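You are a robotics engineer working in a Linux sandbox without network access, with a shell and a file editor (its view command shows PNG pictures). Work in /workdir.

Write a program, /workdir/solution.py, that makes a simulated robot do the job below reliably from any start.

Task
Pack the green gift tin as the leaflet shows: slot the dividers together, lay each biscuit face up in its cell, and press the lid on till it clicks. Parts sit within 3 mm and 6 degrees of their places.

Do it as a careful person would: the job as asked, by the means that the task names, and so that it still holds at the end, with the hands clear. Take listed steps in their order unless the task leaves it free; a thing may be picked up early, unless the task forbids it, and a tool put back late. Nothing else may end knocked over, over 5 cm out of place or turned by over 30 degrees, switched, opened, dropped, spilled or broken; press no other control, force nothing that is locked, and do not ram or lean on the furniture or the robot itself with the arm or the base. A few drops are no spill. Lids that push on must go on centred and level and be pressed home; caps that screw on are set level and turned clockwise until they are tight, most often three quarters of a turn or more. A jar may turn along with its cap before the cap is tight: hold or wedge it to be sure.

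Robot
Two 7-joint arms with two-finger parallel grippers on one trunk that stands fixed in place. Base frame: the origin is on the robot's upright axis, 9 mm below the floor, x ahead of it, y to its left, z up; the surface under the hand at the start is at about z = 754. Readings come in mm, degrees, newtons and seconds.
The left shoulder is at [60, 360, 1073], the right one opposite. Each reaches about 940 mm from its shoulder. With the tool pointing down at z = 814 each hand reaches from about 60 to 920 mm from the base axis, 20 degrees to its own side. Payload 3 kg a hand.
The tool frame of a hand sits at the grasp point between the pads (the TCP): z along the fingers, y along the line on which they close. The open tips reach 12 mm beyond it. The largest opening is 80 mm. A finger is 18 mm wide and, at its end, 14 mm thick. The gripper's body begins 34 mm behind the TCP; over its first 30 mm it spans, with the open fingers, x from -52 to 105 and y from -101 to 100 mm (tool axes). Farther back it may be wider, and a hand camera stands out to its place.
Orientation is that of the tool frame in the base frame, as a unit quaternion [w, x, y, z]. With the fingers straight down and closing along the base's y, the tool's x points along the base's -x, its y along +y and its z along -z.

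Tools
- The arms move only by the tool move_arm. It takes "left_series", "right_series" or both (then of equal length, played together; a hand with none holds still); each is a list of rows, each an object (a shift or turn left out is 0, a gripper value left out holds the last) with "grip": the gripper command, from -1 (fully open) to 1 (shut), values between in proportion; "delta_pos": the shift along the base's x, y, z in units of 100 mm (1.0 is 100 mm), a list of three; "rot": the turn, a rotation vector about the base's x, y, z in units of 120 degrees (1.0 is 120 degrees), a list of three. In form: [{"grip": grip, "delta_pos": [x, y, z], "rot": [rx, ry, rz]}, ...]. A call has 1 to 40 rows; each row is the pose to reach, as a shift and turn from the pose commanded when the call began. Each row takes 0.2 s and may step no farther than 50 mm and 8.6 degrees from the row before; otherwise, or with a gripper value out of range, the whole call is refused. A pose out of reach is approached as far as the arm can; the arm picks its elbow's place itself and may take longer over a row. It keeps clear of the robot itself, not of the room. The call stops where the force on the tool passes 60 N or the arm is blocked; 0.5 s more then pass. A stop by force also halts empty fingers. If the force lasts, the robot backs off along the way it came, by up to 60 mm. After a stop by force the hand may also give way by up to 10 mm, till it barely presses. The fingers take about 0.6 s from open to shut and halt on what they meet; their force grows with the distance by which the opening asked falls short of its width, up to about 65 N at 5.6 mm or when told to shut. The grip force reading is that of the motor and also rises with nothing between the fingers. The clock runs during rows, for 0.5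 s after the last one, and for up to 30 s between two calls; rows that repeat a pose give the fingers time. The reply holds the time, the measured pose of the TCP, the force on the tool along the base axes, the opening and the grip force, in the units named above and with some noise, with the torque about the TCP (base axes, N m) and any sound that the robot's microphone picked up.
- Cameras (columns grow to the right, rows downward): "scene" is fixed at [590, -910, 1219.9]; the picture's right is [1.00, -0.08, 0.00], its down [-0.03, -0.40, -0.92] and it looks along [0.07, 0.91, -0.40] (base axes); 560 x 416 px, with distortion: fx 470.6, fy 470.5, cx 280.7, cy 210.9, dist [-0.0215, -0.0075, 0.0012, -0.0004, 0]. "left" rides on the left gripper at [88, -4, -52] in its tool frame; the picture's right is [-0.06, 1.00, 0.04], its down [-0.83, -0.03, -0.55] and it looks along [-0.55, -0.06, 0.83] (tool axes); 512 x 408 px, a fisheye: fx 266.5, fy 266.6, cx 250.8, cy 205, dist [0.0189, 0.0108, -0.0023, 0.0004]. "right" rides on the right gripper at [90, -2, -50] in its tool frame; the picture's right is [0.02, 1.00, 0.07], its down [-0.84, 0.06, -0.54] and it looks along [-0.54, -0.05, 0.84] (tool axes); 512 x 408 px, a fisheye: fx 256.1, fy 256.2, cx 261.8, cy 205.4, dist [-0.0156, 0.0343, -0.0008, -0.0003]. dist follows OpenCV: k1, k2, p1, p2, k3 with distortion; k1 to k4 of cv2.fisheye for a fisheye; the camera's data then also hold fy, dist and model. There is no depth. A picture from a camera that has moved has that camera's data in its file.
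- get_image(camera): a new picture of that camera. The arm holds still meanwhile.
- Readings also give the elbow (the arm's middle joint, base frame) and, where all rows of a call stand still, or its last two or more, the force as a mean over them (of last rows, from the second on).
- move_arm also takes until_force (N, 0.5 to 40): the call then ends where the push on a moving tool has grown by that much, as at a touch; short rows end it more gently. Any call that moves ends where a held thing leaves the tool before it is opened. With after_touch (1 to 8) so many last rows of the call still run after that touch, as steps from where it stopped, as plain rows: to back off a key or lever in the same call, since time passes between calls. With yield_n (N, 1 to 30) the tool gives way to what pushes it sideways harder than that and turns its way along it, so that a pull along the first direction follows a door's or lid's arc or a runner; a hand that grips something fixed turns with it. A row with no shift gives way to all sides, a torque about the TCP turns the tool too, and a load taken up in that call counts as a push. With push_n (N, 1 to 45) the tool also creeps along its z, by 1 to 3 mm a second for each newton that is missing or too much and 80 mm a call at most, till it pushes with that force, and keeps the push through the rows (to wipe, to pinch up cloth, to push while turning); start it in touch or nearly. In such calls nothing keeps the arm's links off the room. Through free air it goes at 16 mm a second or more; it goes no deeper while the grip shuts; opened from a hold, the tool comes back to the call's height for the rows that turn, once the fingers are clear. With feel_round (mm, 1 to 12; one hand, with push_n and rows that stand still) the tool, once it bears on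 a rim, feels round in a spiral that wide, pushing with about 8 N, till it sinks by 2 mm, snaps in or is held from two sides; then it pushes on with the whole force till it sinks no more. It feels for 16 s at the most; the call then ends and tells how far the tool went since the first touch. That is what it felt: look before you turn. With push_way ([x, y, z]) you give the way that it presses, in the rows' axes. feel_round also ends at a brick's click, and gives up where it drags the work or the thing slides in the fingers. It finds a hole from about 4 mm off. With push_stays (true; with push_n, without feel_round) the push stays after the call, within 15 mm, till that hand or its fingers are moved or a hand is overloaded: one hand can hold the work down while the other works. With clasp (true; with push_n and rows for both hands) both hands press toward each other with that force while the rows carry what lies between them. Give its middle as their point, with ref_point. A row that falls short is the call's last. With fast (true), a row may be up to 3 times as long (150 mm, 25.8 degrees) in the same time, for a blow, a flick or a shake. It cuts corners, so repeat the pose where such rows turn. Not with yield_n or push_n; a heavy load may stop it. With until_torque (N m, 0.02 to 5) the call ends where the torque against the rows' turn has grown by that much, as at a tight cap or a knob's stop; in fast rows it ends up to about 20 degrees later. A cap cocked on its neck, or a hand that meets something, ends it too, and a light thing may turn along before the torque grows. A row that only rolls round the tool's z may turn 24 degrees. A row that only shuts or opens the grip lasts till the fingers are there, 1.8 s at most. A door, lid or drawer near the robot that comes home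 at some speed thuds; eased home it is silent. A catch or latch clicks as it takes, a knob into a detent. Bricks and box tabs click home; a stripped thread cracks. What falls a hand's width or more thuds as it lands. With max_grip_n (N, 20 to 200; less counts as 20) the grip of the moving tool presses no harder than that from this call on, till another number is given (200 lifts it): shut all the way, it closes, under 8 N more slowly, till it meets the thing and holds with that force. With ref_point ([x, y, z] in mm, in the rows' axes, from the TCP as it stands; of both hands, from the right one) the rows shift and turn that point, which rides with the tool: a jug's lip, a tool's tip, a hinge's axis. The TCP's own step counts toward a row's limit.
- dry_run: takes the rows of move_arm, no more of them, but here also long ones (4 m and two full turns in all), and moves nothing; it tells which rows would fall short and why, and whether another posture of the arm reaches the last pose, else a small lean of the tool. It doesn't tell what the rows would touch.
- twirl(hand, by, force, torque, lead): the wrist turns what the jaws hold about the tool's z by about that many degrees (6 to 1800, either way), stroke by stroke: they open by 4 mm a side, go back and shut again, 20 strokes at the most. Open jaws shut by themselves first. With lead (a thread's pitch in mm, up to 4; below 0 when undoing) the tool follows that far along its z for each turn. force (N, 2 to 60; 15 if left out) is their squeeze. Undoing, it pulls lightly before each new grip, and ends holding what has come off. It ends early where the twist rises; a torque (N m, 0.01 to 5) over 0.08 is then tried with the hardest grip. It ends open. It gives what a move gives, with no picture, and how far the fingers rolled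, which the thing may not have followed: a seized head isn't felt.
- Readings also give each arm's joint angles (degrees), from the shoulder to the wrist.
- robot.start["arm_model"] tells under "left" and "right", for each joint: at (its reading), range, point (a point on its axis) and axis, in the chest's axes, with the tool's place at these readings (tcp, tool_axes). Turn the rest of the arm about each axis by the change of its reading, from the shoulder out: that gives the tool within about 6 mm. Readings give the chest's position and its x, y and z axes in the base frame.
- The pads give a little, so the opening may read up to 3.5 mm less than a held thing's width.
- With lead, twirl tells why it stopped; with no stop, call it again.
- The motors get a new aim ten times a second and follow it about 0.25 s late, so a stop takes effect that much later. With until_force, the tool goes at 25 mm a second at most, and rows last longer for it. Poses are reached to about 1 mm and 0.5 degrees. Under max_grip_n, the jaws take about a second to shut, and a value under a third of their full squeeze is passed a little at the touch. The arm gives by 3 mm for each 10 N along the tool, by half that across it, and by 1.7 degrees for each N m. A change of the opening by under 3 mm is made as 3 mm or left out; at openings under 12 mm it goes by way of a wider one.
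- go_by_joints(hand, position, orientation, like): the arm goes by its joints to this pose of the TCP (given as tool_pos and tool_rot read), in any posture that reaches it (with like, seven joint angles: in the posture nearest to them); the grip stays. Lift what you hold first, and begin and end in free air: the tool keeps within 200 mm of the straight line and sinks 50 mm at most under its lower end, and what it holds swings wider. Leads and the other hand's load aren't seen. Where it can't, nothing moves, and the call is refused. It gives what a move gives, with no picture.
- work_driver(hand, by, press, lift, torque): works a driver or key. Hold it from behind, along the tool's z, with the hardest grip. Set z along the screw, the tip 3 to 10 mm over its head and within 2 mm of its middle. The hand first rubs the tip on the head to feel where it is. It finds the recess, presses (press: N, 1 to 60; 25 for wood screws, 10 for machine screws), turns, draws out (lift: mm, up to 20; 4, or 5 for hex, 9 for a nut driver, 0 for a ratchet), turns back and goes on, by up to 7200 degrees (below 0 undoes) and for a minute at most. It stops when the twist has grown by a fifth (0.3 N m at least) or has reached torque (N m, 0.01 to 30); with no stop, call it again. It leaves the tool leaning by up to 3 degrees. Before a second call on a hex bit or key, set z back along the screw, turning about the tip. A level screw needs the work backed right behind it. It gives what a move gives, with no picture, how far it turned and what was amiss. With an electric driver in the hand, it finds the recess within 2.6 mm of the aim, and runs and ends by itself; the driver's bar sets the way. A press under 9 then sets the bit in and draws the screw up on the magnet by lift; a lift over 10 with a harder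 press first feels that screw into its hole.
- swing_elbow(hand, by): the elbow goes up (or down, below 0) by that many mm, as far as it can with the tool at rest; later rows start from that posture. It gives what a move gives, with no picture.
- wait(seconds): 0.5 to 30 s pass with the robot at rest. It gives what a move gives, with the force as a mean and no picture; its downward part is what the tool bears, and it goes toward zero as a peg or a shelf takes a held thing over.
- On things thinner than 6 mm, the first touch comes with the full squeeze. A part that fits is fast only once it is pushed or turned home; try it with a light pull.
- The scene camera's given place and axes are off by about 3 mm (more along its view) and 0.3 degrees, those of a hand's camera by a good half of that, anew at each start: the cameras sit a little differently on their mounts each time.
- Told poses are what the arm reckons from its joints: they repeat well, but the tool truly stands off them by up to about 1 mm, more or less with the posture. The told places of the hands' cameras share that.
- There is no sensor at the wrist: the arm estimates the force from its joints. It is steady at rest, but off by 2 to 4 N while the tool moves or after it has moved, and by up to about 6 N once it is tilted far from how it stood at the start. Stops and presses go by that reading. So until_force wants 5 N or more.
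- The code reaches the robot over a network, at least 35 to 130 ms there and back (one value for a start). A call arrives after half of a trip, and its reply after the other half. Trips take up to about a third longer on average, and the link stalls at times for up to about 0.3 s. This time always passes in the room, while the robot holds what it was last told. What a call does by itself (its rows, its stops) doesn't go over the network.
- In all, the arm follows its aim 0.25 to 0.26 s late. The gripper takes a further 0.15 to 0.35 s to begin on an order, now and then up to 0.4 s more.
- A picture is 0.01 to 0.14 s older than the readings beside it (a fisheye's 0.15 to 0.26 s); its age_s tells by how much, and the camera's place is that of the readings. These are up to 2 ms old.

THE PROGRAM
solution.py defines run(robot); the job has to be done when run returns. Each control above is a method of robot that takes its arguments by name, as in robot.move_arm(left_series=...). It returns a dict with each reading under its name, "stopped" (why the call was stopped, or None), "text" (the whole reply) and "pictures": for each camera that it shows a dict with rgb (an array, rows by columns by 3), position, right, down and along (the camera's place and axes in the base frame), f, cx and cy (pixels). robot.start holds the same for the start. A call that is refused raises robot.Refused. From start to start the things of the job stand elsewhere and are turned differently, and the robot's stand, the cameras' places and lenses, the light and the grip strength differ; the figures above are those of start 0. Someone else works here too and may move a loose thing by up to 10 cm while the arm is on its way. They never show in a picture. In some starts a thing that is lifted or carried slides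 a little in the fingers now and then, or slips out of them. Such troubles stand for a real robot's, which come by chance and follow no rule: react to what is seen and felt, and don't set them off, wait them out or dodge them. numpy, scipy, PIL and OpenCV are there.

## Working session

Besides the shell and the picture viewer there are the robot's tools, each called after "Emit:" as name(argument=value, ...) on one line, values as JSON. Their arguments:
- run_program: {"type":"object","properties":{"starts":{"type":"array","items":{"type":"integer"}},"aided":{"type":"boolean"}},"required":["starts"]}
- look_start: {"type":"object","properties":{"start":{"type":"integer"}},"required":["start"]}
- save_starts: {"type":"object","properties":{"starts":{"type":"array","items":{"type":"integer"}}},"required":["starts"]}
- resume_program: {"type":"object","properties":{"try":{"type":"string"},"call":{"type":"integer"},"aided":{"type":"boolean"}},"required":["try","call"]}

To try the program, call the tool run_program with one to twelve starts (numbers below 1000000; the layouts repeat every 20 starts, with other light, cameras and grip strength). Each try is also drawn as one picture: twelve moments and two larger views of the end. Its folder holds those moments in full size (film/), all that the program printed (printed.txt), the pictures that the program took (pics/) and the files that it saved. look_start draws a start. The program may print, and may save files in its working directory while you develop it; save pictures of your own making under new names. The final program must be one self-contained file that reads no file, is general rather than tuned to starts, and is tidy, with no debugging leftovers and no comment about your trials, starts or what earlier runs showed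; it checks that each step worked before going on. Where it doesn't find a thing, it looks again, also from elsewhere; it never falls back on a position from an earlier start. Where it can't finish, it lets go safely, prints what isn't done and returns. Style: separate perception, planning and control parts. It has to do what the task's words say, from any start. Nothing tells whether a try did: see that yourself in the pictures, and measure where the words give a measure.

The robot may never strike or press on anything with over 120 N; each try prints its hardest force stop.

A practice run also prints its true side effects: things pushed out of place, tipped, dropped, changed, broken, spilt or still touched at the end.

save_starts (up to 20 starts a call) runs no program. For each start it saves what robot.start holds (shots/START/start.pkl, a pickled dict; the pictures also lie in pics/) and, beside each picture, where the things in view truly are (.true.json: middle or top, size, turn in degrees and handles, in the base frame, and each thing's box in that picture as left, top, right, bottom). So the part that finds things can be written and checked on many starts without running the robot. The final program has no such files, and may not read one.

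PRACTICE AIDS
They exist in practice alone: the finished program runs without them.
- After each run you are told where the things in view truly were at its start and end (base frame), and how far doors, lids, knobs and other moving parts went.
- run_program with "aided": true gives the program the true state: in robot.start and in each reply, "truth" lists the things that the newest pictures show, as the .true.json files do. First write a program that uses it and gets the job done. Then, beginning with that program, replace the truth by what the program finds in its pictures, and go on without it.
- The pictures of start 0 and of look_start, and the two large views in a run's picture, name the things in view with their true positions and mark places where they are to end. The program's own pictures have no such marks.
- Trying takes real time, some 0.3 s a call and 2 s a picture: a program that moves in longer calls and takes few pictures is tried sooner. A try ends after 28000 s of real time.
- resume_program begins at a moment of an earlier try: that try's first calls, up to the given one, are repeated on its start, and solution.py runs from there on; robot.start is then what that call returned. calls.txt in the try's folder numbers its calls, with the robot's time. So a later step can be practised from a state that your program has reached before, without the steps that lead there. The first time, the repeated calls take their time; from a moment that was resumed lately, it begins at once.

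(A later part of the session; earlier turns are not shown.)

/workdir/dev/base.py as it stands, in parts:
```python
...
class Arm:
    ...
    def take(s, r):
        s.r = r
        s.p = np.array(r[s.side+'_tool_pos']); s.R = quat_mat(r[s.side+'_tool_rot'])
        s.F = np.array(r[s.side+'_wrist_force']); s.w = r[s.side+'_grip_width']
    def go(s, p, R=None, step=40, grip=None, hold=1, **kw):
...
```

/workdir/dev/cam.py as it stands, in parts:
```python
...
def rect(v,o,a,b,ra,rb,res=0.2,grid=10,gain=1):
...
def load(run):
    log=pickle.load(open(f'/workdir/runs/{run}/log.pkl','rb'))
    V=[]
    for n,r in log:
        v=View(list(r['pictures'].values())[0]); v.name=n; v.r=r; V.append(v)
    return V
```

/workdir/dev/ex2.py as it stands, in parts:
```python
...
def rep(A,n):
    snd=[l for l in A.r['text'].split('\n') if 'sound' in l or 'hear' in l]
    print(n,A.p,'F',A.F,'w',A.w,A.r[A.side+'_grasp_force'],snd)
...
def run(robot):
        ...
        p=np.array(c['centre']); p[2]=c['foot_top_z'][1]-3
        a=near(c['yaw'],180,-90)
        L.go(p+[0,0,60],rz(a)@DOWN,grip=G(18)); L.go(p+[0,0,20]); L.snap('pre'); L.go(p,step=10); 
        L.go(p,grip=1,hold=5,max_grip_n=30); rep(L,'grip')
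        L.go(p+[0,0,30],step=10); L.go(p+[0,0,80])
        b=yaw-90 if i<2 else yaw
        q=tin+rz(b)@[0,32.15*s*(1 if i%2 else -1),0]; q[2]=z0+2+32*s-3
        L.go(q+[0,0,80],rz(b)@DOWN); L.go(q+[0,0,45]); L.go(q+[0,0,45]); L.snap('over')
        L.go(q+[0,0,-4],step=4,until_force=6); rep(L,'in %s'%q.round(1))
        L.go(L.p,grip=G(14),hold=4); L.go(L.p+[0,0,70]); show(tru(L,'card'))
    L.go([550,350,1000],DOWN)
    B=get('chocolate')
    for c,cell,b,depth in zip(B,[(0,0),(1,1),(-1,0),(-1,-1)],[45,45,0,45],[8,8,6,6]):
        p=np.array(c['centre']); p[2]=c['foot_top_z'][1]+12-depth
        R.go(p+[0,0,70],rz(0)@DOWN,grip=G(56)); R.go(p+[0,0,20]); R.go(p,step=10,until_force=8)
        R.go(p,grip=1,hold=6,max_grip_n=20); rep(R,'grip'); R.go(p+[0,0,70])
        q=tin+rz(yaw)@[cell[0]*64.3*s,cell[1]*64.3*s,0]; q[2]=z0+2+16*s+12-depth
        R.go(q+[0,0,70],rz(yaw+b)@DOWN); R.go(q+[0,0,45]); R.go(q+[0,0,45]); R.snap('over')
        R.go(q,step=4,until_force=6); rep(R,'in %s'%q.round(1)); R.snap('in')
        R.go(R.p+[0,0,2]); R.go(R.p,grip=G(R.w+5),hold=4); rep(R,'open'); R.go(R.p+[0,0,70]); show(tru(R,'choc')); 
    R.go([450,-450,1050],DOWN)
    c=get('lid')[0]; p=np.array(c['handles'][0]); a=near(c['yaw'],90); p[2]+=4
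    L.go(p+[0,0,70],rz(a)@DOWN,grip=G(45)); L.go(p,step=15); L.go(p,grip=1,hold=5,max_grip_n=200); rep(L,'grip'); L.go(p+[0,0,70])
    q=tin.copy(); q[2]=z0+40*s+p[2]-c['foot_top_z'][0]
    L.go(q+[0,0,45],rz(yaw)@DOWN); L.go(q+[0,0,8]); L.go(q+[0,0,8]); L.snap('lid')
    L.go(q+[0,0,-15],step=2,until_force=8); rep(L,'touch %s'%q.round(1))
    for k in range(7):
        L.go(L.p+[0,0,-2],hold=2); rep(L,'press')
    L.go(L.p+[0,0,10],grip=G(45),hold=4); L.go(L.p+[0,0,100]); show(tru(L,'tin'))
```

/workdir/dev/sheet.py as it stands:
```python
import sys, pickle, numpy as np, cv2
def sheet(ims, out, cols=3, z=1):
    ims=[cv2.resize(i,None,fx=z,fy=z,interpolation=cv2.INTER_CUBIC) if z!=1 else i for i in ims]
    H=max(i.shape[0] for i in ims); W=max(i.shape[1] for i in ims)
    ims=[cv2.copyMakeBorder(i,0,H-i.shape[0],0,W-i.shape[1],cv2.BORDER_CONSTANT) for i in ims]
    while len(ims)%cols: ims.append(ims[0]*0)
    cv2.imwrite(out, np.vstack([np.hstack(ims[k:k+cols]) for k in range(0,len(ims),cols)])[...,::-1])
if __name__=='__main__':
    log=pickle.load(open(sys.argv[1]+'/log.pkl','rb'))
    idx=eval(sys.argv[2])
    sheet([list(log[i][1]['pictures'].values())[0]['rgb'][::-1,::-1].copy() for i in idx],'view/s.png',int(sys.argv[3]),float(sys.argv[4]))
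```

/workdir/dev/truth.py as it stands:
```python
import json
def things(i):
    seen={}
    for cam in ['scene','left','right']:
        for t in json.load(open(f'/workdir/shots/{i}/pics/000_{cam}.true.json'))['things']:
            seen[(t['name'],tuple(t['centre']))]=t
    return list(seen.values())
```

View /workdir/view/s.png

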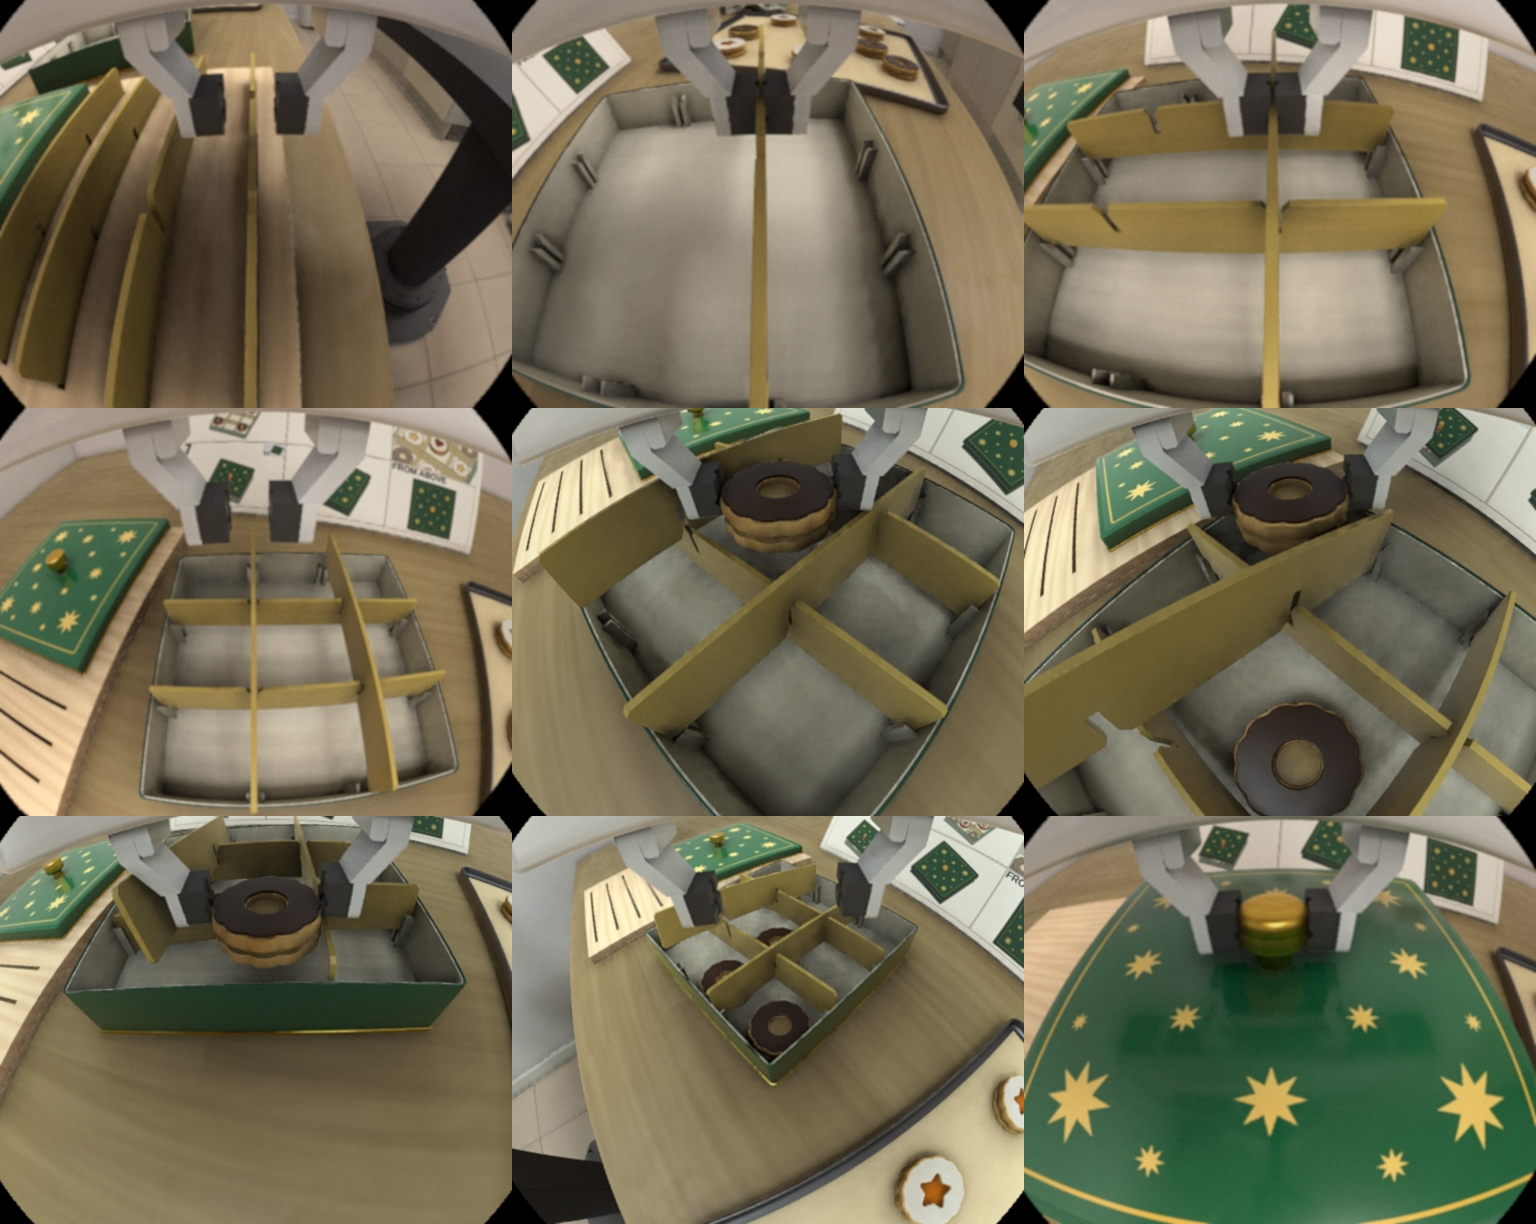

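```bash
cd /workdir && python3 - <<'E'
s=open('dev/ex2.py').read()
s=s.replace("""        L.go(q+[0,0,-4],step=4,until_force=6); rep(L,'in %s'%q.round(1))
""","""        L.go(q+[0,0,28],step=4); prof(L,1.5,30); rep(L,'in %s'%q.round(1))
""")
s=s.replace("R.go(q,step=4,until_force=6); rep(R","R.go(q+[0,0,34]); prof(R,2,6); rep(R")
s=s.replace("""    L.go(q+[0,0,-15],step=2,until_force=8); rep(L,'touch %s'%q.round(1))
    for k in range(7):
        L.go(L.p+[0,0,-2],hold=2); rep(L,'press')
""","""    L.go(q+[0,0,3]); prof(L,1.5,48)
""")
s+='''
def prof(A,dz,fmax):
    out=[]
    for k in range(40):
        r=A.robot.move_arm(**{A.side+'_series':[dict(delta_pos=[0,0,-dz/100])]}); A.take(r)
        out.append('%.1f:%.0f,%.0f,%.1f'%(A.p[2],*A.F))
        extra=[k for k in r if 'sound' in k or 'hear' in k]
        if extra: out.append(str({k:r[k] for k in extra}))
        elif 'click' in r['text']: out.append(r['text'][-200:])
        if A.F[2]>fmax: break
    print(' '.join(out))
'''
open('dev/ex2.py','w').write(s)
E
cat dev/base.py dev/ex2.py > solution.py
```

```text
(no output)
```

Emit:
run_program(starts=[6], aided=true)

```text
start 6: the program ran to its end; ended at 274 s after 248 calls; force stops 2, the hardest at 73 N; side effects: linzer chocolate broken; picture: runs/008_start6/film.png
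truly, at the start (base frame, mm): green gift tin middle [662.0, -14.0, 759.0], turned 14.0 degrees; card divider middle [476.0, 244.0, 760.0], turned 93.0 degrees; card divider middle [509.0, 245.0, 760.0], turned 93.0 degrees; card divider middle [542.0, 247.0, 760.0], turned 93.0 degrees; card divider middle [575.0, 248.0, 760.0], turned 93.0 degrees; chocolate sandwich biscuit middle [524.0, -263.0, 751.0], turned 107.0 degrees; chocolate sandwich biscuit middle [556.0, -316.0, 751.0], turned -83.0 degrees; chocolate sandwich biscuit middle [619.0, -431.0, 751.0], turned 141.0 degrees; chocolate sandwich biscuit middle [738.0, -328.0, 751.0], turned 166.0 degrees; apricot sandwich biscuit middle [736.0, -253.0, 751.0], turned 106.0 degrees; apricot sandwich biscuit middle [631.0, -243.0, 751.0], turned -48.0 degrees; apricot sandwich biscuit middle [627.0, -355.0, 751.0], turned 57.0 degrees; apricot sandwich biscuit middle [697.0, -422.0, 751.0], turned 116.0 degrees; raspberry sandwich biscuit middle [546.0, -417.0, 751.0], turned 86.0 degrees; gift tin lid middle [707.0, 254.0, 771.0], turned 93.0 degrees; divider board middle [634.0, 251.0, 746.0], turned -87.0 degrees
truly, at the end (base frame, mm): green gift tin middle [672.0, -34.0, 759.0], turned 13.0 degrees; card divider middle [640.0, -41.0, 759.0], turned 103.0 degrees; card divider middle [702.0, -27.0, 759.0], turned 103.0 degrees; card divider middle [677.0, -65.0, 765.0], turned -167.0 degrees; card divider middle [662.0, -3.0, 781.0], turned -167.0 degrees; chocolate sandwich biscuit middle [571.0, -230.0, 751.0], turned 108.0 degrees; chocolate sandwich biscuit middle [-9017.0, 16876.0, -59998.0], turned 155.0 degrees; chocolate sandwich biscuit middle [616.0, -104.0, 766.0], turned -155.0 degrees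; apricot sandwich biscuit middle [736.0, -253.0, 751.0], turned 106.0 degrees; apricot sandwich biscuit middle [631.0, -243.0, 751.0], turned -48.0 degrees; apricot sandwich biscuit middle [627.0, -355.0, 751.0], turned 57.0 degrees; apricot sandwich biscuit middle [697.0, -422.0, 751.0], turned 116.0 degrees; raspberry sandwich biscuit middle [546.0, -417.0, 751.0], turned 86.0 degrees; gift tin lid middle [662.0, -10.0, 807.0], turned 102.0 degrees; divider board middle [634.0, 251.0, 746.0], turned -87.0 degrees; gift tin leaflet middle [973.0, -26.0, 874.0], turned -87.0 degrees
 []
805.3:0,1,12.8 804.9:-2,2,17.8 804.4:-2,2,19.1 803.4:-3,3,20.3 803.3:-1,2,20.7 802.5:-2,3,23.3 801.8:-2,3,24.1 801.5:-3,4,25.9 801.3:-4,4,27.7 800.6:-5,3,30.1
in [654.2  17.2 770. ] [656.2  14.6 800.6] F [-4.9  3.4 30.1] w 1.8 31.7 []
[([637.0, -23.0, 759.0], 104.0, 0), ([699.0, -8.0, 759.0], 104.0, 0), ([673.0, -47.0, 781.0], -166.0, 171), ([657.0, 15.0, 784.0], -167.0, 173)]
grip [ 524.2 -262.2  762.5] F [ 2.5 -1.   1.7] w 8.1 0.1 []
792.9:-1,-2,3.5 790.5:-1,-1,2.1 788.6:-1,-1,2.9 786.6:-1,-1,3.4 784.8:-1,-2,2.6 782.6:-0,-1,2.5 780.8:-1,0,1.8 778.6:-1,1,1.2 776.5:-2,2,1.4 774.6:-2,1,1.2 772.7:-1,-0,0.3 772.0:-2,0,3.5 771.7:-2,0,5.5 771.4:-4,-0,9.4
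in [662. -14. 761.] [661.8 -13.  771.4] F [-3.8 -0.5  9.4] w 0.0 0.1 []
open [662.3 -13.9 772.6] F [0.7 0.8 7.7] w 4.0 0.1 []
[([571.0, -230.0, 751.0], 108.0, 0), ([556.0, -316.0, 751.0], -83.0, 0), ([619.0, -431.0, 751.0], 141.0, 0), ([738.0, -328.0, 751.0], 166.0, 0)]
grip [ 556.  -316.6  763.3] F [ 0.8 -0.3  2.1] w 44.9 18.0 []
792.7:0,-1,1.5 791.6:-0,-1,3.7 791.3:-1,-2,7.4
in [708.8  63.9 761. ] [708.9  64.6 791.3] F [-1.2 -1.5  7.4] w 44.9 17.3 []
open [709.1  64.6 791.3] F [-0.7 -1.4  5. ] w 49.5 0.0 []
[([571.0, -230.0, 751.0], 108.0, 0), ([709.0, 64.0, 751.0], -21.0, 0), ([619.0, -431.0, 751.0], 141.0, 0), ([738.0, -328.0, 751.0], 166.0, 0)]
grip [ 618.5 -430.9  764.8] F [1.  0.1 2.8] w 44.7 18.6 []
stopped stopped in row 2 (right hand): the force on the tool passed its limit at 73 N (the readings are from after the stop); the commanded pose is now the measured one
815.0:1,0,2.9 {'heard': 'crash'} 814.2:-1,-0,8.5
in [599.6 -29.6 763. ] [601.9 -26.7 814.2] F [-1.  -0.2  8.5] w 1.5 28.4 []
open [602.1 -26.6 814.2] F [0.6 0.1 2.9] w 7.5 0.0 []
[([571.0, -230.0, 751.0], 108.0, 0), ([722.0, 45.0, 751.0], -19.0, 0), ([-9017.0, 16876.0, -59998.0], 155.0, 0), ([738.0, -328.0, 751.0], 166.0, 0)]
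grip [ 738.6 -328.3  765.1] F [ 0.7 -2.9  1.8] w 44.4 17.6 []
798.3:-2,-2,13.6
in [615.2 -91.9 763. ] [615.2 -92.  798.3] F [-2.2 -2.  13.6] w 44.4 17.0 []
open [613.7 -91.6 793.2] F [ 0.3 -1.1  1.3] w 49.5 0.1 []
[([571.0, -230.0, 751.0], 108.0, 0), ([722.0, 45.0, 751.0], -19.0, 0), ([-9017.0, 16876.0, -59998.0], 155.0, 0), ([617.0, -104.0, 766.0], -153.0, 90)]
grip [706.5 254.1 785.2] F [ 0.7  1.  -0.4] w 22.9 32.1 []
824.0:-7,5,33.4 824.0:-7,7,35.0 823.8:-6,6,38.0 823.8:-7,7,39.7 823.7:-9,8,43.1 823.8:-10,8,45.1 823.7:-9,7,47.6 823.7:-10,7,49.5
[([672.0, -34.0, 759.0], 13.0, 0), ([662.0, -10.0, 807.0], 102.0, 8)]
```

```bash
cd /workdir && grep -v ^stopped runs/008_start6/printed.txt | head -12; python3 dev/sheet.py runs/008_start6 "[5,7,8]" 3 1
```

```text
grip [475.8 243.9 772.8] F [-1.7  2.4  2.2] w 1.8 31.7 []
797.1:0,2,-0.2 795.5:-0,2,0.0 794.1:0,2,-0.2 793.4:0,2,1.8 793.4:-0,3,4.3 793.3:-1,4,7.3 792.3:-2,2,8.7 791.2:-1,3,9.4 789.7:-1,3,9.7 788.3:-1,2,9.6 786.6:-1,2,9.6 785.2:-1,2,9.2 783.8:-2,2,9.8 782.4:-2,2,10.4 780.7:-2,4,10.3 779.4:-3,4,10.5 778.1:-2,4,10.0 776.4:-2,4,10.4 775.0:-2,5,9.7 773.5:-3,5,10.5 772.4:-3,4,12.2 771.9:-4,3,15.2 771.7:-5,5,15.9 771.7:-4,3,17.1 771.7:-5,4,21.3 771.7:-6,4,23.0 771.7:-8,6,27.0 771.7:-9,6,29.0 771.8:-9,7,32.3
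in [630.8 -21.8 770. ] [632.5 -23.  771.8] F [-9.3  6.8 32.3] w 1.8 31.9 []
[([633.0, -23.0, 759.0], 104.0, 0), ([509.0, 245.0, 760.0], 93.0, 0), ([542.0, 247.0, 760.0], 93.0, 180), ([575.0, 248.0, 760.0], 93.0, 180)]
grip [509.3 244.8 773.2] F [-2.2  0.7  1.3] w 1.8 32.2 []
797.1:0,2,0.0 795.4:-0,2,-0.5 794.2:-0,2,-0.5 794.0:-1,2,2.3 794.0:1,1,3.7 793.9:0,1,5.3 792.9:-0,2,7.0 791.8:-1,3,7.6 790.2:-2,3,7.5 788.1:0,1,6.7 787.6:-1,2,8.0 786.3:-1,2,7.8 784.0:-0,2,8.3 783.6:0,2,8.5 780.5:-0,1,7.5 779.8:0,2,8.5 777.7:-0,2,9.0 776.6:1,1,8.7 774.5:-2,2,8.8 774.0:-2,1,9.0 772.2:-3,2,10.1 771.9:-2,-0,10.2 771.9:-2,2,12.8 771.9:-4,3,17.0 771.9:-7,3,20.7 771.7:-7,3,20.6 771.6:-6,3,22.6 771.6:-7,3,27.0 771.8:-8,4,29.0 771.8:-9,4,30.9
in [693.2  -6.2 770. ] [695.6  -8.7 771.8] F [-8.6  4.2 30.9] w 1.8 31.5 []
[([636.0, -23.0, 759.0], 104.0, 0), ([698.0, -8.0, 759.0], 104.0, 0), ([542.0, 247.0, 760.0], 93.0, 180), ([575.0, 248.0, 760.0], 93.0, 180)]
grip [542.1 247.2 773.3] F [-1.   1.5  2. ] w 1.8 32.2 []
803.4:1,4,10.0 802.4:1,4,11.0 801.5:3,3,12.4 801.5:1,3,15.3 801.4:1,3,16.7 800.7:0,4,17.9 800.1:0,4,19.4 799.9:-1,5,21.9 798.9:-1,7,23.5 797.9:1,5,23.5 796.7:1,6,23.7 796.1:0,5,25.3 793.3:2,4,23.7 792.9:3,3,25.7 792.8:1,4,28.2 792.8:-0,5,31.6
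in [669.8 -45.2 770. ] [673.2 -47.3 792.8] F [-0.2  4.6 31.6] w 1.8 32.2 []
[([636.0, -24.0, 759.0], 104.0, 0), ([698.0, -9.0, 759.0], 104.0, 0), ([673.0, -48.0, 781.0], -166.0, 171), ([575.0, 248.0, 760.0], 93.0, 180)]
```

View /workdir/view/s.png

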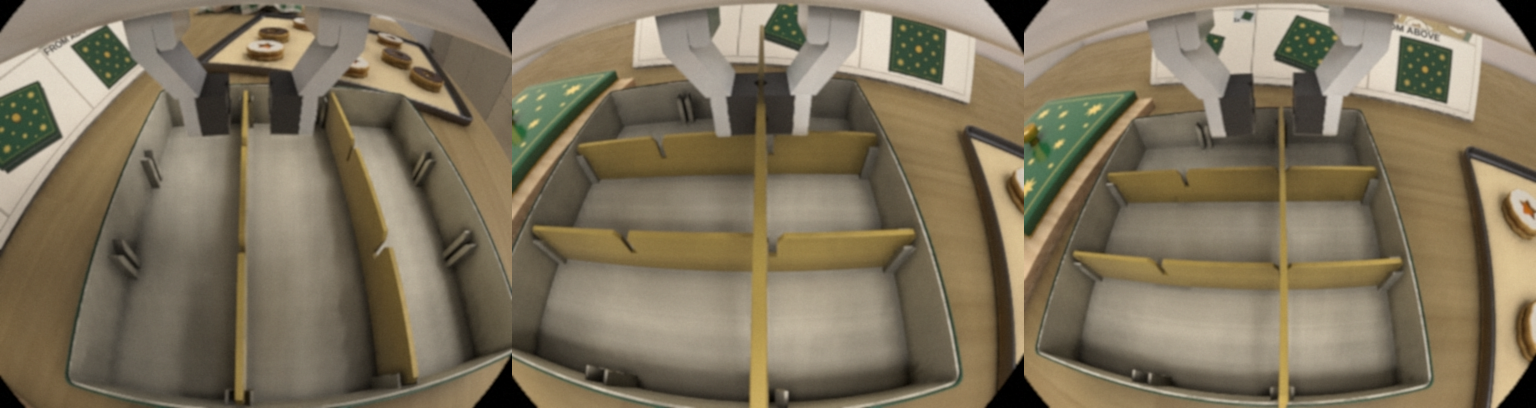

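```bash
cd /workdir/dev && python3 -c "
from truth import *
import numpy as np
S={'L':np.array([60,360]),'R':np.array([60,-360])}
d=lambda p,a:int(np.linalg.norm(np.array(p[:2])-S[a]))
for i in range(20):
    T=things(i); g=lambda n:[t for t in T if n in t['name']]
    t=g('green')[0]; s=t['size'][0]/194; a=np.radians(t['yaw']); R=np.array([[np.cos(a),-np.sin(a)],[np.sin(a),np.cos(a)]])
    cells=[t['centre'][:2]+R@[x*64.3*s,y*64.3*s] for x in(-1,0,1) for y in (-1,0,1)]
    B=np.array([b['centre'][:2] for b in g('biscuit')]); D=np.linalg.norm(B[:,None]-B,axis=2)+np.eye(len(B))*999
    print(i,'tin',d(t['centre'],'L'),d(t['centre'],'R'),'cells best',sorted(min(d(c,'L'),d(c,'R')) for c in cells)[-3:],'R',max(d(c,'R') for c in cells),'bisc',sorted(min(d(c,'L'),d(c,'R')) for c in B)[-3:],'lid',d(g('lid')[0]['centre'],'L'),'gap',int(D.min()-46*s),[ (l['centre'],l['yaw']) for l in g('leaf')])
"; cat /workdir/runs/008_start6/printed.txt | head -0; python3 - <<'E'
import sys; sys.path.insert(0,'/workdir/dev')
from cam import *; from sheet import sheet
V=load('005_start7')
g=rect(V[17],[520.2,-59.4+12,1000.1],[-1,0,0],[0,0,-1],(-90,150),(-160,20),.33,20)
f=rect(V[18],[520.2,-59.4+15,1000.1],[1,0,0],[0,0,-1],(-120,120),(-160,20),.33,20)
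sheet([g,f],'/workdir/view/s.png',2)
E
```

```text
0 tin 797 818 cells best [830, 852, 855] R 904 bisc [754, 766, 776] lid 785 gap 21 []
1 tin 688 670 cells best [679, 723, 725] R 742 bisc [646, 664, 665] lid 655 gap 11 []
2 tin 580 760 cells best [629, 642, 662] R 836 bisc [615, 659, 677] lid 738 gap 13 []
3 tin 727 680 cells best [705, 745, 749] R 749 bisc [618, 625, 653] lid 755 gap 17 []
4 tin 721 881 cells best [767, 773, 816] R 962 bisc [841, 860, 873] lid 791 gap 13 []
5 tin 829 783 cells best [813, 842, 870] R 876 bisc [693, 716, 730] lid 844 gap 13 []
6 tin 708 694 cells best [713, 742, 754] R 775 bisc [640, 678, 684] lid 655 gap 15 []
7 tin 533 726 cells best [574, 591, 614] R 814 bisc [657, 665, 716] lid 575 gap 16 []
8 tin 711 712 cells best [716, 756, 759] R 789 bisc [674, 678, 680] lid 664 gap 11 []
9 tin 714 792 cells best [752, 763, 798] R 857 bisc [687, 692, 734] lid 600 gap 13 []
10 tin 744 841 cells best [792, 806, 825] R 932 bisc [730, 741, 741] lid 725 gap 21 []
11 tin 658 752 cells best [708, 719, 736] R 841 bisc [714, 715, 721] lid 770 gap 14 []
12 tin 650 870 cells best [711, 713, 714] R 955 bisc [700, 741, 752] lid 619 gap 12 []
13 tin 689 615 cells best [659, 666, 708] R 708 bisc [573, 611, 643] lid 702 gap 13 []
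14 tin 732 777 cells best [775, 796, 800] R 873 bisc [637, 670, 692] lid 746 gap 18 []
15 tin 711 658 cells best [689, 717, 737] R 750 bisc [591, 595, 633] lid 664 gap 14 []
16 tin 621 722 cells best [672, 680, 694] R 796 bisc [647, 661, 701] lid 783 gap 14 []
17 tin 683 836 cells best [728, 744, 764] R 925 bisc [671, 693, 716] lid 667 gap 20 []
18 tin 875 709 cells best [764, 776, 793] R 793 bisc [698, 710, 717] lid 814 gap 22 []
19 tin 785 751 cells best [777, 804, 819] R 835 bisc [659, 682, 704] lid 701 gap 25 []
```

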